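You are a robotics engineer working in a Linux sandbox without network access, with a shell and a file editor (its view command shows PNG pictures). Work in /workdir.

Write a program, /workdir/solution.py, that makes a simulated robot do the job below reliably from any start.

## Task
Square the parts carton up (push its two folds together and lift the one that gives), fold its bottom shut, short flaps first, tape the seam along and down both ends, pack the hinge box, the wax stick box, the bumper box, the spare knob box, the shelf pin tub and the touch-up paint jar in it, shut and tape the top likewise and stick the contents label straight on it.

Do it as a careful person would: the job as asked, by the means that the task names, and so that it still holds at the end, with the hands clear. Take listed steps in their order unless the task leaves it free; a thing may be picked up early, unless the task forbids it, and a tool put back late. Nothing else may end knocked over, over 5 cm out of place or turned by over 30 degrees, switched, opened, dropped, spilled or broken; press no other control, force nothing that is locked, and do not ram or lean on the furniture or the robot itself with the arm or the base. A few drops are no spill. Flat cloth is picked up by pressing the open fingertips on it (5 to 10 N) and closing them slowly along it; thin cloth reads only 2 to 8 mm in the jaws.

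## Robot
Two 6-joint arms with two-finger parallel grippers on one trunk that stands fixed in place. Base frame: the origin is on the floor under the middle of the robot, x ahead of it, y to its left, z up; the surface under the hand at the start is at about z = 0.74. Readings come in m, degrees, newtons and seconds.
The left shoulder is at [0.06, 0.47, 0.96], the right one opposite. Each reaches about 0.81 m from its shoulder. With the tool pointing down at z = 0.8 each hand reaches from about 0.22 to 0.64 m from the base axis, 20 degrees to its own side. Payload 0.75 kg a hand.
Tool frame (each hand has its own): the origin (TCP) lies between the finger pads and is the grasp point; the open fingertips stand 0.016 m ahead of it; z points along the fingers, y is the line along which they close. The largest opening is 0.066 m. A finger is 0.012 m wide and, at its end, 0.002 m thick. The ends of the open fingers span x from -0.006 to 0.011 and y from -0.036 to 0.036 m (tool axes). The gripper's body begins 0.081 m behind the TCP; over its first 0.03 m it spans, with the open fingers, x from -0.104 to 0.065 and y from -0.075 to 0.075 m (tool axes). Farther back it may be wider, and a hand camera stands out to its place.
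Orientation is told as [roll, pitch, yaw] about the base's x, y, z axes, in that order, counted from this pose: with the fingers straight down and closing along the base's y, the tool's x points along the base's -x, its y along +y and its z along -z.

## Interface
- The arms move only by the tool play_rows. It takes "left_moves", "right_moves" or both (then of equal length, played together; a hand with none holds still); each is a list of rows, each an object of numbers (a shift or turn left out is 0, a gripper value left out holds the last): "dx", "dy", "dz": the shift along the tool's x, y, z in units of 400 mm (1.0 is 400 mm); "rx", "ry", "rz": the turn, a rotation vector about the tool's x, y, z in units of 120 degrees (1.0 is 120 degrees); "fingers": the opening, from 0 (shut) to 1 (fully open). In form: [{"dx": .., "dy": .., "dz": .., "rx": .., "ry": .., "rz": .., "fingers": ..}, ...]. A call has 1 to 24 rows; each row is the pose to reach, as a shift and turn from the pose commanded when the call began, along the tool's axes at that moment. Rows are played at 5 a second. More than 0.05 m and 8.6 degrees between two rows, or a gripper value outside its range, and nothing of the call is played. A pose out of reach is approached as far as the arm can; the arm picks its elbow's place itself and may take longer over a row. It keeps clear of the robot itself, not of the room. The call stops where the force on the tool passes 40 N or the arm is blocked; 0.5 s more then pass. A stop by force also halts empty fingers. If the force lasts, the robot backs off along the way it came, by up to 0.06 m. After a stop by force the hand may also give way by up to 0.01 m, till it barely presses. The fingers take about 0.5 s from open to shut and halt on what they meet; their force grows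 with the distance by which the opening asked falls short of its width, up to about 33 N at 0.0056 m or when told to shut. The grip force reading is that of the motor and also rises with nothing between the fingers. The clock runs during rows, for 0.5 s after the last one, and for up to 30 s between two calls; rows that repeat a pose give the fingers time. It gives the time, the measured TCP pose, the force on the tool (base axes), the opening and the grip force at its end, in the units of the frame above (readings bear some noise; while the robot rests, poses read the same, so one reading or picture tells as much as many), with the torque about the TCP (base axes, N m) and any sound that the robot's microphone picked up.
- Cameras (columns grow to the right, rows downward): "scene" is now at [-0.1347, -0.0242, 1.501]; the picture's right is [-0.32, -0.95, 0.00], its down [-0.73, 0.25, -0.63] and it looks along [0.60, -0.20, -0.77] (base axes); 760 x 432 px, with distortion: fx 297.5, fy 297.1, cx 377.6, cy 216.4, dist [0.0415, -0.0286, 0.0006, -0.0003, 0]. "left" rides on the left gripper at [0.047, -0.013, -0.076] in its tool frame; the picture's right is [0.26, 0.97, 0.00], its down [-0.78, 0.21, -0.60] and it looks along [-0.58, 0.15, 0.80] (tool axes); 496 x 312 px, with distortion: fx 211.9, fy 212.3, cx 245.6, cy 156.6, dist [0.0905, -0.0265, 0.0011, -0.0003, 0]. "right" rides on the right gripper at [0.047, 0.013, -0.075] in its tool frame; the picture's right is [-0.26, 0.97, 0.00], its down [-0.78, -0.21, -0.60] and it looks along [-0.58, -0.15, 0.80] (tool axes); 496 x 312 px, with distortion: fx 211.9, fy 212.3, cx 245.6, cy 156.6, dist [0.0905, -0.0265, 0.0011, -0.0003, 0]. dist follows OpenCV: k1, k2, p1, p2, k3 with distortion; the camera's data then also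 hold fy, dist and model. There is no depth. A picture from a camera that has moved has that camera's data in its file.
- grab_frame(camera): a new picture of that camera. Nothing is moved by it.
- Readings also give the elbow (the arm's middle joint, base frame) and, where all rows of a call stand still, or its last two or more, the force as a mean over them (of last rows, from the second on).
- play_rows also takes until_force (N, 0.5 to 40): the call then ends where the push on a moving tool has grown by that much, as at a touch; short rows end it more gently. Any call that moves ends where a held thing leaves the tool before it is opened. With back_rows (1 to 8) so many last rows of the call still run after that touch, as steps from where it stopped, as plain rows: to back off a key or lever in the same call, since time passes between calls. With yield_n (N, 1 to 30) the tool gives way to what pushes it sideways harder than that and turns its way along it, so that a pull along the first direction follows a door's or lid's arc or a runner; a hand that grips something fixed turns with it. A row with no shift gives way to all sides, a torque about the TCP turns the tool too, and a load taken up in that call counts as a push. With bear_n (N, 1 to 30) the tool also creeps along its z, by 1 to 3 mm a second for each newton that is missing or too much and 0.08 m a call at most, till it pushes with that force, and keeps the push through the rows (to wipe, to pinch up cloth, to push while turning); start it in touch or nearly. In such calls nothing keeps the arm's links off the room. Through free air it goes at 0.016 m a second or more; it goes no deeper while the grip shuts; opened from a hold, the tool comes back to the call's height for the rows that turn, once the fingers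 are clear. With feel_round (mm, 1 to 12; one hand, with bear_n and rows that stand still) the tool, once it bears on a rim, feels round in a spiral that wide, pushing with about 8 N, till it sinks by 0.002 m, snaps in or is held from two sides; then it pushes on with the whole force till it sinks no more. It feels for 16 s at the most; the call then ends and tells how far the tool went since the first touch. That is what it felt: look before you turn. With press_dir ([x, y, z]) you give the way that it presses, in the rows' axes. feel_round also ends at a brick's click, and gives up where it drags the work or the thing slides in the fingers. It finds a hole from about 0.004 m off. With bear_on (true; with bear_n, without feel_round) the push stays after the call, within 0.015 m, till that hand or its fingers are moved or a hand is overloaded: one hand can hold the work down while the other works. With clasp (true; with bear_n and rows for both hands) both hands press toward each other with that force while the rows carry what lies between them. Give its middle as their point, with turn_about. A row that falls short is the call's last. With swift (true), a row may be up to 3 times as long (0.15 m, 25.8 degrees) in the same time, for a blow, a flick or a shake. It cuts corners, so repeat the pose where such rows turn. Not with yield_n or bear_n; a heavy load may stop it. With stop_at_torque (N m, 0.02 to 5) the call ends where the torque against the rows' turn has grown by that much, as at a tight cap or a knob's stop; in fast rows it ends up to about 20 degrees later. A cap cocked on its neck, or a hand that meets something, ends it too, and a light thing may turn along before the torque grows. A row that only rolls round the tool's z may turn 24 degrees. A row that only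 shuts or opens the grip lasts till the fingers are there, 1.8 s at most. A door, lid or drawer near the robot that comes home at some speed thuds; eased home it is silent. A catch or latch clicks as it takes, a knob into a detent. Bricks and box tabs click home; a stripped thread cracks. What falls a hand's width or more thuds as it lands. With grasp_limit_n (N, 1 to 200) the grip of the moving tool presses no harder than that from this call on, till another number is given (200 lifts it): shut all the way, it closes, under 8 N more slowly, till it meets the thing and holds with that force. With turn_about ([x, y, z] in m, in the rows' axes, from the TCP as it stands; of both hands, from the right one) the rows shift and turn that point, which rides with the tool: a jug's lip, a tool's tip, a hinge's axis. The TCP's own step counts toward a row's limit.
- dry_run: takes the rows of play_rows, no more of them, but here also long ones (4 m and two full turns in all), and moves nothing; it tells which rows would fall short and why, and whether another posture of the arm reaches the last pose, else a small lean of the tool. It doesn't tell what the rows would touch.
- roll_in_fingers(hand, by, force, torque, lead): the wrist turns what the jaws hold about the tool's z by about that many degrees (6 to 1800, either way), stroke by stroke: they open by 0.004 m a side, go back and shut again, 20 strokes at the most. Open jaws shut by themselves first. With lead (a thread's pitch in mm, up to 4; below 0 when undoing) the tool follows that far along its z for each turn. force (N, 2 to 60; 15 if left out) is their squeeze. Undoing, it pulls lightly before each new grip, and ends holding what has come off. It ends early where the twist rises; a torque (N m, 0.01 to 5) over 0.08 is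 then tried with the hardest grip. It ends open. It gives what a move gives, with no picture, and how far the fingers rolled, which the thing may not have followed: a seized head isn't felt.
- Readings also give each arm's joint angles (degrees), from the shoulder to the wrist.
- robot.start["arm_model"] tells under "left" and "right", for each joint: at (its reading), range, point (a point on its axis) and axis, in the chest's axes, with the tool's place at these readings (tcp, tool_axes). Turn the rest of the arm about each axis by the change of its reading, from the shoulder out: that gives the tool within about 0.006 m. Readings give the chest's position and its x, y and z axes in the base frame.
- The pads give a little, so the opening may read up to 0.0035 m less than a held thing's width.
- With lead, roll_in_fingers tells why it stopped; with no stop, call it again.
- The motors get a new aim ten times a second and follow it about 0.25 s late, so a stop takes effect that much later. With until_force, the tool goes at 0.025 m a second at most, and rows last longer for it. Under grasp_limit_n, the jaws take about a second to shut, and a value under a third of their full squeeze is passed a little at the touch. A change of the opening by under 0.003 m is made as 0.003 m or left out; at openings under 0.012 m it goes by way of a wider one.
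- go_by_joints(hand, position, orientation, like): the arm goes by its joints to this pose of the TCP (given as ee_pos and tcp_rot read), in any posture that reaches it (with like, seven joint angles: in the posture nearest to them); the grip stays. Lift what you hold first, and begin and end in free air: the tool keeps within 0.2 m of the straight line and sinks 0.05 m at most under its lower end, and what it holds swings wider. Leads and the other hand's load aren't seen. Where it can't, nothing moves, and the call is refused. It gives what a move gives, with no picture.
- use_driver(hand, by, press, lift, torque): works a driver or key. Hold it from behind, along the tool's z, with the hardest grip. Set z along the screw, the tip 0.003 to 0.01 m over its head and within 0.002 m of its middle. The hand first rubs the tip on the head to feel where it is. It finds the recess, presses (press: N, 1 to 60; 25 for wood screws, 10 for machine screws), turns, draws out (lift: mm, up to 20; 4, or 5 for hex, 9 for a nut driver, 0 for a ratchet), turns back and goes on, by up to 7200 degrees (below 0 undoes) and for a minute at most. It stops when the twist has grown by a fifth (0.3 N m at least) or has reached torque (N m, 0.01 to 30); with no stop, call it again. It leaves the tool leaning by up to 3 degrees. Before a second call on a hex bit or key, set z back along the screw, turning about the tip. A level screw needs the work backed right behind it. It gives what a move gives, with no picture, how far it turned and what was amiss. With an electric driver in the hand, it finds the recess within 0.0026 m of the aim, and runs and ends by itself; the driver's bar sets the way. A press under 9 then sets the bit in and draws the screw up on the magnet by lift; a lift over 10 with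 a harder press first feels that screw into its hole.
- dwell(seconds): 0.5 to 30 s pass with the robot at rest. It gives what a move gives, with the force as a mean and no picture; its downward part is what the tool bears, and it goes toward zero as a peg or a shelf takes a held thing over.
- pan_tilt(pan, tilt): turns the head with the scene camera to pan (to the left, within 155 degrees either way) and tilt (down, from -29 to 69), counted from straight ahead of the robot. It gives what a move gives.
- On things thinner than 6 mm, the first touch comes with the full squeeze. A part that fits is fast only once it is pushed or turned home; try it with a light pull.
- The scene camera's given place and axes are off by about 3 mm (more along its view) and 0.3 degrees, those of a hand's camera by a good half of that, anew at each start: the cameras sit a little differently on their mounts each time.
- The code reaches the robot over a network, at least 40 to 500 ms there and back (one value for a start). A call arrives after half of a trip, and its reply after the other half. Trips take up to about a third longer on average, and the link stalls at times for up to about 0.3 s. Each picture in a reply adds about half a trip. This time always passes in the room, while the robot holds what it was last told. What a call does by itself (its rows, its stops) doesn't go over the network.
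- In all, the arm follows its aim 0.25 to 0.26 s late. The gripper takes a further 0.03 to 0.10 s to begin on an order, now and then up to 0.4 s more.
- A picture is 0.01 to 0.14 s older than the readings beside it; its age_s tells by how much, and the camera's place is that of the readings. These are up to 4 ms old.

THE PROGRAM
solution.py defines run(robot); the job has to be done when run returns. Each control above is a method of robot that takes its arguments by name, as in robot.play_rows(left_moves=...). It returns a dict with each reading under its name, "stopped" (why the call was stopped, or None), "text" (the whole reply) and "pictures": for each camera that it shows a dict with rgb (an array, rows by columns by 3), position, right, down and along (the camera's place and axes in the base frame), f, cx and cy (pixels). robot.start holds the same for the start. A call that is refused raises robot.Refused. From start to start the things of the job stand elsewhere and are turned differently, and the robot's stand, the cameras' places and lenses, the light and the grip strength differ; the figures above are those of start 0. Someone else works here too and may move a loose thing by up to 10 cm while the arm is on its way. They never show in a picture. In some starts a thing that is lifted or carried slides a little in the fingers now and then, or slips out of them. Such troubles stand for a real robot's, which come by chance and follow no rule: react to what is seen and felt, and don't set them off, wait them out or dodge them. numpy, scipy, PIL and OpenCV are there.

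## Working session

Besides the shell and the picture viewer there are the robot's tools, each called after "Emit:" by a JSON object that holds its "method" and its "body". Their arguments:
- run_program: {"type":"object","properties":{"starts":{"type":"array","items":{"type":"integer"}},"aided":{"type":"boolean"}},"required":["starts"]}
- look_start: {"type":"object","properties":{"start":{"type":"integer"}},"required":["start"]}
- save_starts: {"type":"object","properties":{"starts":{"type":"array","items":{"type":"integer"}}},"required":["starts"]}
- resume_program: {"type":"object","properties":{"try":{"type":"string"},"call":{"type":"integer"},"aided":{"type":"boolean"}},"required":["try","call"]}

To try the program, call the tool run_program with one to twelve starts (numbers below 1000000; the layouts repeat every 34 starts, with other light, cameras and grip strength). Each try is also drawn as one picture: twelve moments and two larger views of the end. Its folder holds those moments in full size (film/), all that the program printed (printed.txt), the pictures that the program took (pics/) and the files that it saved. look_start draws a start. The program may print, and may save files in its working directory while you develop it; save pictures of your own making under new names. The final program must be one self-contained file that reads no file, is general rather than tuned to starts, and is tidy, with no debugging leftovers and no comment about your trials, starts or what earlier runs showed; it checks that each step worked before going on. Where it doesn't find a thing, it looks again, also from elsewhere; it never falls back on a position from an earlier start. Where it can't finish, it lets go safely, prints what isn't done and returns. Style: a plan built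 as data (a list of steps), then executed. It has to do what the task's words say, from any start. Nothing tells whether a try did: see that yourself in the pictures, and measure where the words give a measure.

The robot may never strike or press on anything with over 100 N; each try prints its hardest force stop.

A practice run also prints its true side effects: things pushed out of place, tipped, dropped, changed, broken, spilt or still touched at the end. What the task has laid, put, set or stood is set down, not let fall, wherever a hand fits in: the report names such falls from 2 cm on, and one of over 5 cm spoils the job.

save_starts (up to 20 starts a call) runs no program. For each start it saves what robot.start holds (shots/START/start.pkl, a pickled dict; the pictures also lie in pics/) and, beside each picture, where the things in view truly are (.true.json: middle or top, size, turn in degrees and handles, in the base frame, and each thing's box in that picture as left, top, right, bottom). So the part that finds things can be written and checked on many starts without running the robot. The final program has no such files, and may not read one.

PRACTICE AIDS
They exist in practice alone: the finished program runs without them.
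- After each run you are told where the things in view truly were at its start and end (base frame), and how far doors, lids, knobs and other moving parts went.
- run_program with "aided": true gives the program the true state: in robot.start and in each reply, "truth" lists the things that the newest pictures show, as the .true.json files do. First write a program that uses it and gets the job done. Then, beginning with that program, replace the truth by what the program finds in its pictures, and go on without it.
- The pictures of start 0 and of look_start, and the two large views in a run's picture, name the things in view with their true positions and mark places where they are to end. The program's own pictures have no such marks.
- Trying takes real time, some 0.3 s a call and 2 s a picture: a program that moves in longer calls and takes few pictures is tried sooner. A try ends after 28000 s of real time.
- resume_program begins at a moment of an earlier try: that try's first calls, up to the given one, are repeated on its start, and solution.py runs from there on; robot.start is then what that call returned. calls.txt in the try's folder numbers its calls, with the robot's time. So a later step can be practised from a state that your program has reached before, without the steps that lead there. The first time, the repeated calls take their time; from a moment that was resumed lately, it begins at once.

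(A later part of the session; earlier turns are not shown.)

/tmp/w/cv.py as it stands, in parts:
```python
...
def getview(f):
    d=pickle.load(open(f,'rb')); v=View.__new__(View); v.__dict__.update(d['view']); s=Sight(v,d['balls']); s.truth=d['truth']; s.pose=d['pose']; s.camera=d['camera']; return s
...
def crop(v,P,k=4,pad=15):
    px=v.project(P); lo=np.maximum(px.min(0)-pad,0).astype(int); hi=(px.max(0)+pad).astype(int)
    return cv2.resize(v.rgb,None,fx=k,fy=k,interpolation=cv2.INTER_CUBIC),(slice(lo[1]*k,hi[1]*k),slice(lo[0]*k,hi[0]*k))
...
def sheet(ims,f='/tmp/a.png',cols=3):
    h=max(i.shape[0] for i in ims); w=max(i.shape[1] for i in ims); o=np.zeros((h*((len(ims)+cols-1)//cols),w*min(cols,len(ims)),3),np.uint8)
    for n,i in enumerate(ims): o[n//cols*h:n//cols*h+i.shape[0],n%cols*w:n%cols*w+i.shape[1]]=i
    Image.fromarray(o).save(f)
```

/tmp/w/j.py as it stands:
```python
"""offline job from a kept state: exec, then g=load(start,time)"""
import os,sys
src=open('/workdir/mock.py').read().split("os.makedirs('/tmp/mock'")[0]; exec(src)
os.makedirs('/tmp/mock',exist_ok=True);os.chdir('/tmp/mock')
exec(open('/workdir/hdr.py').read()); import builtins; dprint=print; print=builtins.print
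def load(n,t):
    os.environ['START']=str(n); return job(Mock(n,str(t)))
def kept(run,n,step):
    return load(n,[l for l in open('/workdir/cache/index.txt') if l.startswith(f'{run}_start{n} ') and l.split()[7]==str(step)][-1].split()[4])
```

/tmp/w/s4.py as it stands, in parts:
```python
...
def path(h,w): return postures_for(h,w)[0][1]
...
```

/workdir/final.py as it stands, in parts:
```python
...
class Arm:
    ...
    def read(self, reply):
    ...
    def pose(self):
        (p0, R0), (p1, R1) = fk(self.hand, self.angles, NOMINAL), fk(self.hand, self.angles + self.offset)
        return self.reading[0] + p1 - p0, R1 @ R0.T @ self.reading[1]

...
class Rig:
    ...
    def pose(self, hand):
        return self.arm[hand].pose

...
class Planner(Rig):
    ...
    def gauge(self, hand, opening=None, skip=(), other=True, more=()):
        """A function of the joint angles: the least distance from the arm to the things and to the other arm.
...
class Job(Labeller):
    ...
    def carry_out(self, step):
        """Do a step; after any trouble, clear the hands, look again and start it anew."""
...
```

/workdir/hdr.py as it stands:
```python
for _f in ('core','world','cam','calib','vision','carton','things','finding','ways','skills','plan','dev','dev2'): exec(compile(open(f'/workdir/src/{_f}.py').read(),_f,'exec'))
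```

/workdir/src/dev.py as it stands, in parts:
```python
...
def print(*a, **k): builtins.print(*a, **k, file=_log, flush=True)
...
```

```bash
cd /workdir && python3 - <<'E'
exec(open('/tmp/w/cv.py').read())
ims=[]
for f in ('0570r','0571s','0590s'):
    v=getview(f'/workdir/runs/087_start1/views/{f}.pkl'); print(f,v.truth.get('red tape gun'),v.pose[R][0])
    if v.camera=='scene': im,sl=crop(v,np.array([[.3,-.85,.74],[.65,-.5,.95],[.3,-.5,.74],[.65,-.85,.9]]),3,10); ims.append(im[sl])
    else: ims.append(cv2.resize(v.rgb,None,fx=1.4,fy=1.4))
sheet(ims,cols=3)
E
sed -n '/== 20 /,/== 21/p' runs/087_start14/log.txt | cut -c1-150 | grep -v "see\|!!" | head -70
```

```text
0570r {'name': 'red tape gun', 'centre': [0.467, -0.693, 0.834], 'size': [0.307, 0.125, 0.058], 'yaw': -45.0, 'tilt': 72, 'foot_top_z': [0.725, 0.942], 'handles': [[0.403, -0.637, 0.876]]} [ 0.4228 -0.6244  0.8797]
0571s {'name': 'red tape gun', 'centre': [0.467, -0.693, 0.834], 'size': [0.307, 0.125, 0.058], 'yaw': -45.0, 'tilt': 72, 'foot_top_z': [0.725, 0.942], 'handles': [[0.403, -0.637, 0.876]]} [ 0.4228 -0.6244  0.8797]
0590s {'name': 'red tape gun', 'centre': [0.472, -0.72, 0.789], 'size': [0.307, 0.125, 0.058], 'yaw': -14.0, 'tilt': 90, 'foot_top_z': [0.676, 0.903], 'handles': [[0.381, -0.697, 0.772]]} [ 0.2601 -0.6612  1.0958]
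== 20 tape the top t=1614 real 1333
  tilt 10
  tilt 10
  tilt 10
#815 gun r p[ 0.535 -0.72   0.773] e[2. 0. 1.] dq[ 0.   0.1 -0.4  0.3 -0.3 -0.3] F[-12.   5.   0.] o0.0464
  gun 0.0234 21.4
#817  r p[ 0.531 -0.715  0.779] e[-2. -1. -6.] dq[-0.2  0.8 -0.3  0.3 -0.1 -0.1] F[-5.  1. -5.] o0.0219
   true   [0.0569 0.     0.0045] [ 0.   0.3 -0. ]
#819  r p[ 0.515 -0.634  0.824] e[-1. -2. -1.] dq[-0.2  0.2 -0.2  0.2 -0.  -0.3] F[-0. -0. -1.] o0.0219
   true   [0.057  0.     0.0055] [ 0.  0. -0.]
#820  r p[ 0.516 -0.633  0.877] e[ 0. -0. -8.] dq[-0.1  1.  -0.3  0.   0.3 -0.6] F[ 6.  0. -7.] o0.0219
   true   [0.0573 0.     0.0053] [ 0.   0.1 -0. ]
#833 press l p[ 0.358 -0.036  0.861] e[0. 2. 3.] dq[ 0.1 -0.6  0.5 -0.4 -0.1  0.2] F[ 0. -1. 18.] o0.065
#833  C[0.47, -0.074, 0.792] y-64 t90 lb=90 lt=90 ft=90 bt=90 lw=90 
  gun grip [0.0569 0.     0.0058] [-0.   0.4  0. ] 0.69
   true   [0.0567 0.     0.0042] [0.  0.6 0. ]
839 r(172,0,-8) lean -59 e[ 1. -0. -2.] F[-3. -2. -1.] o0.0219
840 r(161,1,-38) lean -59 e[ 0.  0. -3.] F[-1. -1. -5.] o0.0219
841 r(142,1,-49) lean -59 e[ 1. -0. -2.] F[-0.  2. -5.] o0.0219
   >> 843 ['heard: rip, snap, rip']
843 r(136,-1,-53) lean -57 e[ 0. -1. -2.] F[ 8.  1. -5.] o0.022
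   >> 844 ['heard: snap, rip']
844 r(137,0,-33) lean -54 e[-3. -1. -7.] F[ 4. -0. -7.] o0.0228
845 r(151,4,4) lean -36 e[-1.  2. -6.] F[ -1.   1. -10.] o0.0226
846 r(109,4,20) lean 0 e[ 1.  2. -3.] F[-0.  2. -6.] o0.0219
   >> 849 ['heard: rip']
849 r(110,1,12) lean -0 e[ 1. -1.  3.] F[-0.  1.  3.] o0.0219
   >> 850 ['heard: rip, rip']
850 r(33,-1,12) lean 5 e[ 2. -1.  2.] F[ 0.  2. -1.] o0.0219
#856 press l p[ 0.421 -0.006  0.852] e[-0.  2. -2.] dq[ 0.1  0.   0.   0.6  0.1 -0.5] F[-8.  6. 14.] o0.0
#856  C[0.47, -0.073, 0.792] y-64 t90 lb=90 fb=90 lt=90 ft=90 bt=90 lw=90 
  gun grip [0.0564 0.     0.0067] [-0.  -0.3  0. ] 0.68
   true   [0.0549 0.     0.0046] [-0.  -0.2  0. ]
   >> 859 ['heard: rip, rip, rip']
859 r(-105,-2,13) lean 10 e[ 3. -1.  2.] F[ 3. -1.  0.] o0.0219
860 r(-116,-0,29) lean 24 e[ 0. -1.  6.] F[ 2. -3. -4.] o0.0219
861 r(-151,-0,23) lean 55 e[ 0. -1. 11.] F[ 5. -3. -4.] o0.0219
862 r(-150,1,-8) lean 65 e[-1. -0. 11.] F[ 0.  0. -4.] o0.0219
   >> 865 ['heard: rip']
865 r(-133,2,-35) lean 64 e[  3.   1. -15.] F[-13.   4.  -8.] o0.0224
866 r(-134,1,-59) lean 63 e[ 5.  2. -3.] F[10. -8. -2.] o0.0226
867 r(-156,11,-55) lean 58 e[ 1. -1. -1.] F[10. -6. -3.] o0.0222
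   >> 868 ['stopped in row 5 (right hand): the force on the tool passed its limit at 40 N (the readings are from after the stop); the commanded pose i
868 r(-152,3,-88) lean 54 e[ 0. -0.  0.] F[14. -9. -2.] o0.0222
   >> 869 ['stopped in row 4 (right hand): the force on the tool passed its limit at 40 N (the readings are from after the stop); the commanded pose i
869 r(-140,2,-89) lean 56 e[ 0.  0. -0.] F[13. -9.  0.] o0.0219
870 r(-163,16,33) lean 19 e[-2. -0.  6.] F[-5.  4. -7.] o0.0219
   >> 871 ['heard: snap']
871 r(-163,15,74) lean 9 e[-2. -1.  7.] F[-1.  2. -6.] o0.0219
  tilt 10
  gun grip [0.0521 0.     0.0077] [ 0.  -2.2  0. ] 0.59
   true   [0.0531 0.     0.0054] [ 0.  -4.1 -0. ]
  tilt 10
#882  r p[ 0.521 -0.712  0.779] e[-8.  2. -7.] dq[-0.4  0.4  0.4  0.9 -1.  -0.5] F[-8.  4. -1.] o0.0219
  tape [0.8, 0.8, 0.8, 0.8, 0.8, 0.9, 0.8]
  tape [0.7, 0.7, 0.7, 0.3, 0.7, 0.7, 0.7]
KEEP 20 tape the top time 1828.2 n 899
== 21 lay the label on t=1828 real 1483
```

View /tmp/a.png

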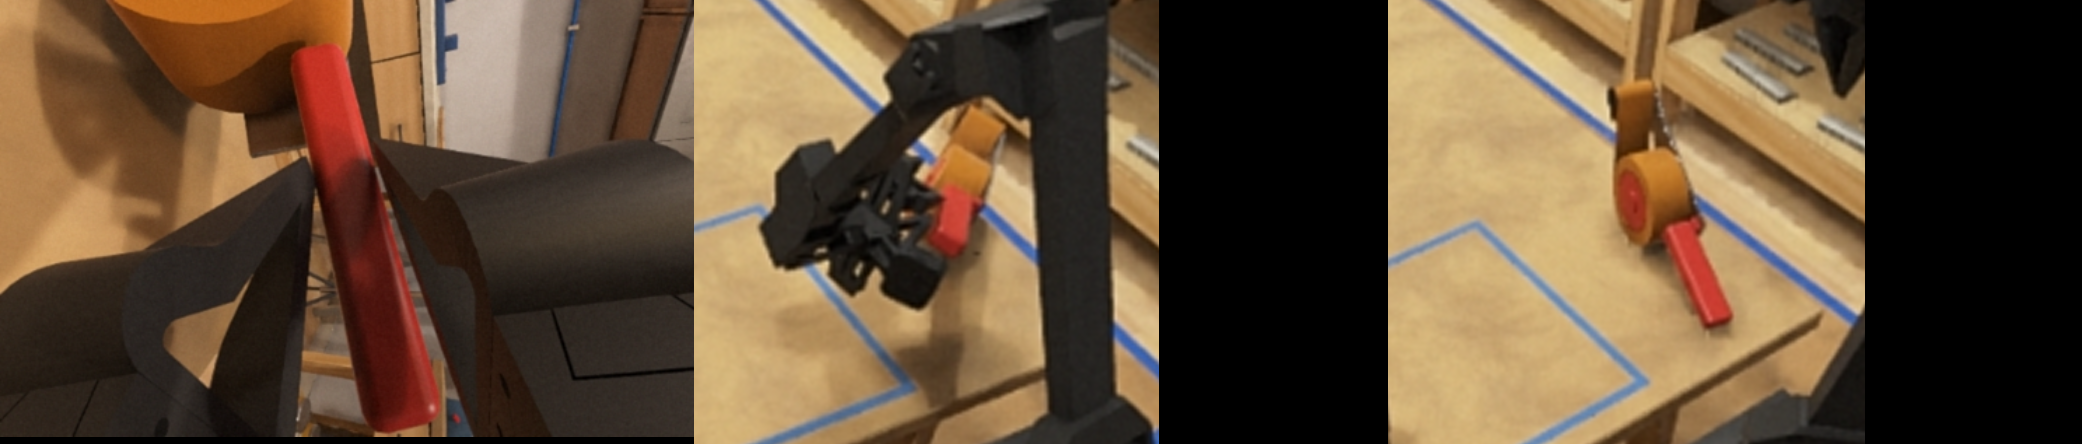

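```bash
cd /workdir && grep "087_start1 " cache/index.txt | tail -4; cat > /tmp/w/t37.py <<'E'
exec(open('/tmp/w/j.py').read())
run,s,step=sys.argv[1],int(sys.argv[2]),int(sys.argv[3])
g=kept(run,s,step)
_f=Rig.follow; _b=Rig.by_joints
def tell(self,path,tag):
    if self.held[R] is None or R not in path: return
    t=[]; 
    for q in path[R]:
        p,T=fk(R,q); lever=T@self.arm[R].load[1]; t.append(np.cross(lever,-4.3*Z)@T[:,1])
    room=self.gauge(R,.022)
    print(tag,self.n+1,len(t),'torque y',np.round([min(t),max(t)],3),'room',round(min(map(room,path[R])),3),np.degrees(path[R][-1]).round())
def f(self,paths,*a,**k): 
    if len(paths.get(R,[]))>5: tell(self,paths,'rows')
    return _f(self,paths,*a,**k)
def b(self,hand,q): tell(self,{hand:list(np.linspace(self.arm[hand].goal,q,10))},'joints'); return _b(self,hand,q)
Rig.follow=f; Rig.by_joints=b
g.carry_out(PLAN[step+1])
E
python3 /tmp/w/t37.py 087 1 10 | grep "^rows\|^joints"
```

```text
087_start1 start 1 time 666.8 n 319 7 set the items aside
087_start1 start 1 time 900.1 n 418 8 square the carton up
087_start1 start 1 time 949.0 n 444 9 stand the carton bottom up
087_start1 start 1 time 1058.7 n 490 10 fold the bottom shut, short flaps first
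rows 510 13 torque y [-0.226 -0.06 ] room 0.005 [  7.  40. 118.  96. -76.  67.]
rows 513 6 torque y [-0.045  0.024] room 0.05 [  1.  15. 128.  57. -75.  65.]
rows 514 13 torque y [0.005 0.056] room 0.032 [-11.  21. 134. -39. -70.  82.]
rows 537 6 torque y [0.005 0.005] room -0.005 [ -4.  16. 138. -33. -68.  79.]
rows 538 11 torque y [0.006 0.01 ] room -0.006 [  0.  -4. 136. -35. -48.  65.]
rows 539 17 torque y [0.01  0.013] room -0.003 [ 34. -17. 133.  17. -27. -16.]
rows 542 10 torque y [0.013 0.013] room -0.005 [ 54. -10. 129.  48. -40. -46.]
rows 553 16 torque y [0.013 0.013] room -0.005 [ 76.   7. 109.  70. -55. -68.]
rows 554 6 torque y [0.012 0.013] room -0.003 [ 81.  14.  97.  76. -58. -90.]
rows 555 14 torque y [0.007 0.011] room -0.001 [  88.   37.   72.   81.  -64. -126.]
rows 556 7 torque y [0.004 0.007] room 0.009 [  90.   46.   67.   79.  -66. -135.]
rows 562 8 torque y [0.006 0.008] room 0.017 [  88.   38.   75.   79.  -65. -115.]
rows 563 7 torque y [0.009 0.011] room 0.021 [  86.   27.   83.   79.  -62. -102.]
rows 564 7 torque y [0.011 0.012] room 0.023 [ 83.  18.  90.  79. -59. -89.]
rows 565 6 torque y [0.012 0.013] room 0.037 [ 80.  11.  92.  81. -56. -85.]
rows 568 25 torque y [-0.06   0.033] room 0.039 [ 22.   9. 112. 111. -95.  34.]
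rows 577 15 torque y [-0.23 -0.06] room 0.003 [-29.  32. 101. 170. -43. -29.]
```

```bash
cd /workdir && for s in 1 12; do echo "--- $s"; sed -n '/== 8 /,/== 9 /p' runs/087_start$s/log.txt | grep -v "see [hwbst]\|see spare" | cut -c1-150 | tail -42 | grep -v "^  best\|goal"; done; echo; sed -n '/== 8 /,$p' runs/087_start9/log.txt | grep -v "see [hwbst]" | cut -c1-150 | head -32
```

```text
--- 1
#362  lw=2 
#364  r p[ 0.372 -0.342  0.918] e[-3. -4. -9.] dq[ 0.   0.9  0.7 -1.1 -0.3  0.6] F[5. 1. 1.] o0.0655
#364  lw=2 
#365  lw=2 
#366  r p[ 0.369 -0.212  0.873] e[-1. -3. -5.] dq[ 0.4  0.6  0.1 -1.6  0.   1.5] F[2. 3. 1.] o0.0655
#366  lw=2 
#368  lw=2 
#369 see carton at [ 0.396 -0.261] -86.6 sh 47 fl [-3. -8.] err [ 6. 18. 53.] -0.0 sh -41.5 true 0 0 0 [0.63]
#370 see flat carton at [ 0.389 -0.277] -86.6 err [-1.  1.] [0.44 0.94]
Trouble: the carton does not stay open
#378 see carton at [ 0.371 -0.27 ] -86.8 sh 63 fl [ 6. 21.] [0.61]
#379 see flat carton at [ 0.389 -0.277] -86.6 [0.43 0.95]
#380 see carton at [ 0.374 -0.272] -86.6 sh 67 fl [ 5. 19.] [0.62]
#381 see flat carton at [ 0.389 -0.277] -86.6 [0.43 0.95]
#383 see carton at [ 0.396 -0.261] -85.6 sh 49 fl [  2. -10.] err [ 6. 17. 50.] 1.0 sh -39.0 true 0 0 0 [0.63]
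#384 see flat carton at [ 0.389 -0.277] -86.6 err [-1.  1.] [0.42 0.91]
#387 see carton at [ 0.392 -0.292] -87.0 sh 83 fl [-5.  2.] err [-1.  6.  5.] 0.2 sh -5.2 true 0 0 0 [0.87]
#388 see flat carton at [ 0.393 -0.297] -87.2 err [-1.  0.] [0.44 0.95]
#389 see carton at [ 0.399 -0.28 ] -86.5 sh 47 fl [ 2. -7.] err [ 6. 18. 52.] 0.7 sh -40.9 true 0 0 0 [0.75]
#390 see flat carton at [ 0.393 -0.297] -87.2 err [-1.  0.] [0.44 0.95]
#392 see carton at [ 0.399 -0.28 ] -85.9 sh 47 fl [ 3. -7.] err [ 6. 18. 52.] 1.3 sh -40.6 true 0 0 0 [0.74]
#393 see flat carton at [ 0.393 -0.297] -87.2 err [-1.  0.] [0.43 0.94]
#396 see carton at [ 0.4   -0.284] -87.0 sh 48 fl [ 0. -8.] err [ 7. 18. 52.] -0.0 sh -40.4 true 0 0 0 [0.74]
#397 see flat carton at [ 0.392 -0.3  ] -87.1 err [-1.  0.] [0.44 0.93]
#398 see carton at [ 0.399 -0.284] -86.6 sh 47 fl [ 2. -8.] err [ 6. 18. 52.] 0.4 sh -40.7 true 0 0 0 [0.76]
#399 see flat carton at [ 0.392 -0.3  ] -87.1 err [-1.  0.] [0.44 0.95]
#403 see carton at [ 0.399 -0.286] -87.8 sh 49 fl [ 0. -8.] err [ 6. 16. 51.] -0.8 sh -39.3 true 0 0 0 [0.7]
#404 see flat carton at [ 0.392 -0.3  ] -87.0 err [-1.  1.] [0.43 0.95]
#411  l p[ 0.395 -0.084  0.752] e[6. 7. 1.] dq[ 0.9 -0.5  0.8 -1.1  0.2  2.1] F[-2. 10.  4.] o0.0
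#411  r p[ 0.383 -0.509  0.769] e[  2. -12.   2.] dq[-1.6 -0.7 -0.1 -0.2 -0.6  0.2] F[  3. -14.   0.] o0.0661
#411  lw=2 
#413  r p[ 0.381 -0.339  0.931] e[ 4. -7.  3.] dq[-0.5 -0.5 -0.3 -1.6 -0.   0.4] F[-2. -5. 13.] o0.0657
#413  lw=84 
#414  lw=84 
#415  r p[ 0.376 -0.21   0.885] e[ 6. -6.  6.] dq[-0.5 -0.7 -0.5 -1.7  0.7  1.2] F[ 1. -3. 15.] o0.0655
#415  lw=135 
#417  lw=86 
#418 see carton at [ 0.39  -0.235] -88.3 sh 4 fl [1. 1.] err [-2.  1. -1.] -0.2 sh -0.3 true 0 0 0 0 [0.94]
KEEP 8 square the carton up time 900.1 n 418
== 9 stand the carton bottom up t=900 real 889
--- 12
#225 see flat carton at [ 0.383 -0.308] -90.8 err [-2. -0.] [0.44 0.99]
#226 see flat carton at [ 0.383 -0.308] -90.8 err [-2. -0.] [0.45 0.99]
#232 see flat carton at [ 0.383 -0.308] -90.8 err [-2. -0.] [0.45 0.98]
#240  l p[ 0.397 -0.101  0.759] e[ 3. -2.  9.] dq[ 0.1 -0.6 -0.1 -0.2 -0.3 -0.3] F[-1.  4.  3.] o0.0
#240  r p[ 0.358 -0.504  0.767] e[-1. -1.  0.] dq[-0.2 -0.1  0.2 -0.1  0.1 -0.2] F[ 0. -3. -1.] o0.0655
#240  C[0.388, -0.213, 0.742] y-91 t0 lw=2 
   >> 241 ['stopped in row 24 (right hand): the force on the tool passed its limit at 40 N (the readings are from after the stop); the commanded pose 
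#241  r p[ 0.376 -0.445  0.926] e[-0.  0.  0.] dq[0. 0. 0. 0. 0. 0.] F[3. 1. 2.] o0.0655
#241  C[0.397, -0.201, 0.756] y-90 t7 lw=2 
#242  C[0.397, -0.201, 0.742] y-90 t0 bw=178 
#243  r p[ 0.363 -0.214  0.871] e[-5. -4. -8.] dq[ 0.1  0.7  0.5 -0.4  0.5  0.2] F[-1. -0. -1.] o0.0655
#243  C[0.397, -0.201, 0.742] y-90 t0 lw=2 
#245  C[0.397, -0.201, 0.742] y-90 t0 lw=2 
#246 see carton at [ 0.372 -0.286] -90.0 sh 65 fl [ 0. 22.] err [-25.   1.  30.] -0.3 sh -23.1 true 0 -0 0 [0.68]
#247 see flat carton at [ 0.396 -0.287] -89.8 err [-2. -1.] [0.49 1.  ]
Trouble: the carton does not stay open
#255 see carton at [ 0.384 -0.276] -88.5 sh 52 fl [-3. 14.] [0.58]
#256 see flat carton at [ 0.396 -0.287] -89.8 [0.5  0.99]
#257 see carton at [ 0.382 -0.275] -88.5 sh 51 fl [-3. 16.] [0.58]
#258 see flat carton at [ 0.396 -0.287] -89.8 [0.48 0.99]
#260 see carton at [ 0.402 -0.273] -88.8 sh 49 fl [-2. -9.] err [ 5. 14. 50.] 1.1 sh -38.6 true 0 -0 0 [0.64]
#261 see flat carton at [ 0.396 -0.287] -89.8 err [-2. -1.] [0.47 1.  ]
#264 see carton at [ 0.386 -0.289] -90.4 sh 53 fl [-2.  2.] err [ 2. 12. 46.] -0.5 sh -34.9 true 0 -0 0 [0.66]
#265 see flat carton at [ 0.382 -0.301] -90.0 err [-2. -0.] [0.49 1.  ]
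#266 see carton at [ 0.388 -0.287] -89.5 sh 48 fl [-5. -9.] err [ 4. 15. 51.] 0.4 sh -39.7 true 0 -0 0 [0.74]
#267 see flat carton at [ 0.382 -0.301] -89.9 err [-2. -0.] [0.48 0.99]
#271 see carton at [ 0.392 -0.287] -90.2 sh 48 fl [-1. -7.] err [ 8. 15. 52.] -0.3 sh -40.4 true 0 -0 [0.67]
#272 see flat carton at [ 0.382 -0.301] -89.9 err [-2. -0.] [0.49 0.99]
#278  l p[ 0.397 -0.084  0.752] e[8. 8. 1.] dq[ 1.  -0.5  0.7  0.2  0.1  0.5] F[-3. 10.  4.] o0.0
#278  r p[ 0.361 -0.507  0.767] e[  1. -10.   0.] dq[-1.5 -0.3 -0.1 -0.1 -0.5  0.4] F[  2. -15.  -0.] o0.0659
#278  C[0.387, -0.217, 0.742] y-90 t0 lw=2 
#280  r p[ 0.368 -0.337  0.932] e[ 3. -5.  4.] dq[-0.5 -0.6 -0.1 -0.9  0.  -0.1] F[ 1. -1. 16.] o0.0659
#280  C[0.386, -0.221, 0.742] y-90 t0 lw=86 
#281  C[0.386, -0.221, 0.742] y-90 t0 lw=85 
#282  r p[ 0.368 -0.208  0.885] e[ 2. -5.  7.] dq[-0.5 -1.1  0.1 -0.7  0.6  0.5] F[-4. -6. 13.] o0.0655
#282  C[0.387, -0.227, 0.742] y-90 t0 lw=135 
#284  C[0.385, -0.23, 0.742] y-90 t0 lw=86 
#285 see carton at [ 0.382 -0.236] -90.4 sh 4 fl [1. 0.] err [-3.  0. -1.] -0.1 sh -0.2 true 0 -0 -0 0 [0.83]
KEEP 8 square the carton up time 579.6 n 285
== 9 stand the carton bottom up t=580 real 704

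== 8 square the carton up t=325 real 397
  best -0.0029 279
  goal [ 0.354 -0.275  0.74 ] -84
#187 see flat carton at [ 0.505 -0.27 ] -63.9 [0.49 1.  ]
#188 see flat carton at [ 0.505 -0.27 ] -63.8 [0.49 0.99]
#190 see flat carton at [ 0.505 -0.27 ] -64.0 err [-0. -4.] [0.5  0.98]
#194 see flat carton at [ 0.366 -0.267] -76.0 err [-1. -3.] [0.42 0.93]
#195 see flat carton at [ 0.366 -0.267] -76.0 err [-1. -3.] [0.43 0.92]
#197 see flat carton at [ 0.367 -0.267] -76.0 err [-1. -3.] [0.43 0.93]
#200 see flat carton at [ 0.358 -0.274] -80.9 err [ 0. -3.] [0.46 0.93]
#201 see flat carton at [ 0.358 -0.274] -81.0 err [ 0. -3.] [0.46 0.93]
#203 see flat carton at [ 0.358 -0.274] -81.0 err [ 0. -3.] [0.46 0.93]
#206 see flat carton at [ 0.358 -0.274] -80.9 err [-0. -3.] [0.46 0.94]
#207 see flat carton at [ 0.358 -0.274] -80.9 err [-0. -3.] [0.47 0.94]
#209 see flat carton at [ 0.358 -0.274] -81.0 err [-0. -3.] [0.46 0.93]
#212 see flat carton at [ 0.357 -0.275] -81.0 err [-1. -3.] [0.45 0.93]
#213 see flat carton at [ 0.357 -0.275] -81.0 err [-1. -3.] [0.46 0.93]
Trouble: the left arm cannot follow the way from [ 0.328 -0.046  0.792]
  best -0.0029 279
  goal [ 0.354 -0.275  0.74 ] -84
#221 see flat carton at [ 0.358 -0.275] -81.0 [0.48 0.94]
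#222 see flat carton at [ 0.357 -0.275] -81.0 [0.48 0.95]
Trouble: the left arm cannot follow the way from [ 0.328 -0.046  0.792]
  best -0.0029 279
  goal [ 0.354 -0.275  0.74 ] -84
#228 see flat carton at [ 0.358 -0.275] -81.0 [0.48 0.93]
#229 see flat carton at [ 0.357 -0.275] -81.0 [0.48 0.95]
#231 see flat carton at [ 0.357 -0.275] -81.0 err [-1. -3.] [0.45 0.93]
#234 see flat carton at [ 0.357 -0.274] -81.0 err [ 0. -3.] [0.46 0.92]
#235 see flat carton at [ 0.357 -0.275] -81.1 err [ 0. -3.] [0.46 0.93]
Trouble: the left arm cannot follow the way from [ 0.328 -0.046  0.792]
  best -0.0029 279
```

```bash
cd /workdir && ls && wc -l src/*.py && cat solution.py | tail -20
```

```text
ana1.py
ana2.py
ana3.py
ana4.py
build.py
cache
crop.py
ed.sh
final.py
hdr.py
lint.py
lr.sh
mock.py
mont.py
pics
runs
sh.sh
shots
sm.py
solution.py
src
start0
tools.py
    10 src/calib.py
   169 src/cam.py
   109 src/carton.py
   440 src/core.py
    88 src/dev.py
    96 src/dev2.py
   225 src/finding.py
   140 src/old_skills.py
    86 src/plan.py
   732 src/skills.py
    72 src/steps0.py
    51 src/steps1.py
   117 src/things.py
   169 src/vision.py
   201 src/ways.py
   261 src/world.py
  2966 total
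for _f in ('core','world','cam','calib','vision','carton','things','finding','ways','skills','plan','dev','dev2'): exec(compile(open(f'/workdir/src/{_f}.py').read(),_f,'exec'))
def run(robot):
    devrun(robot)
```

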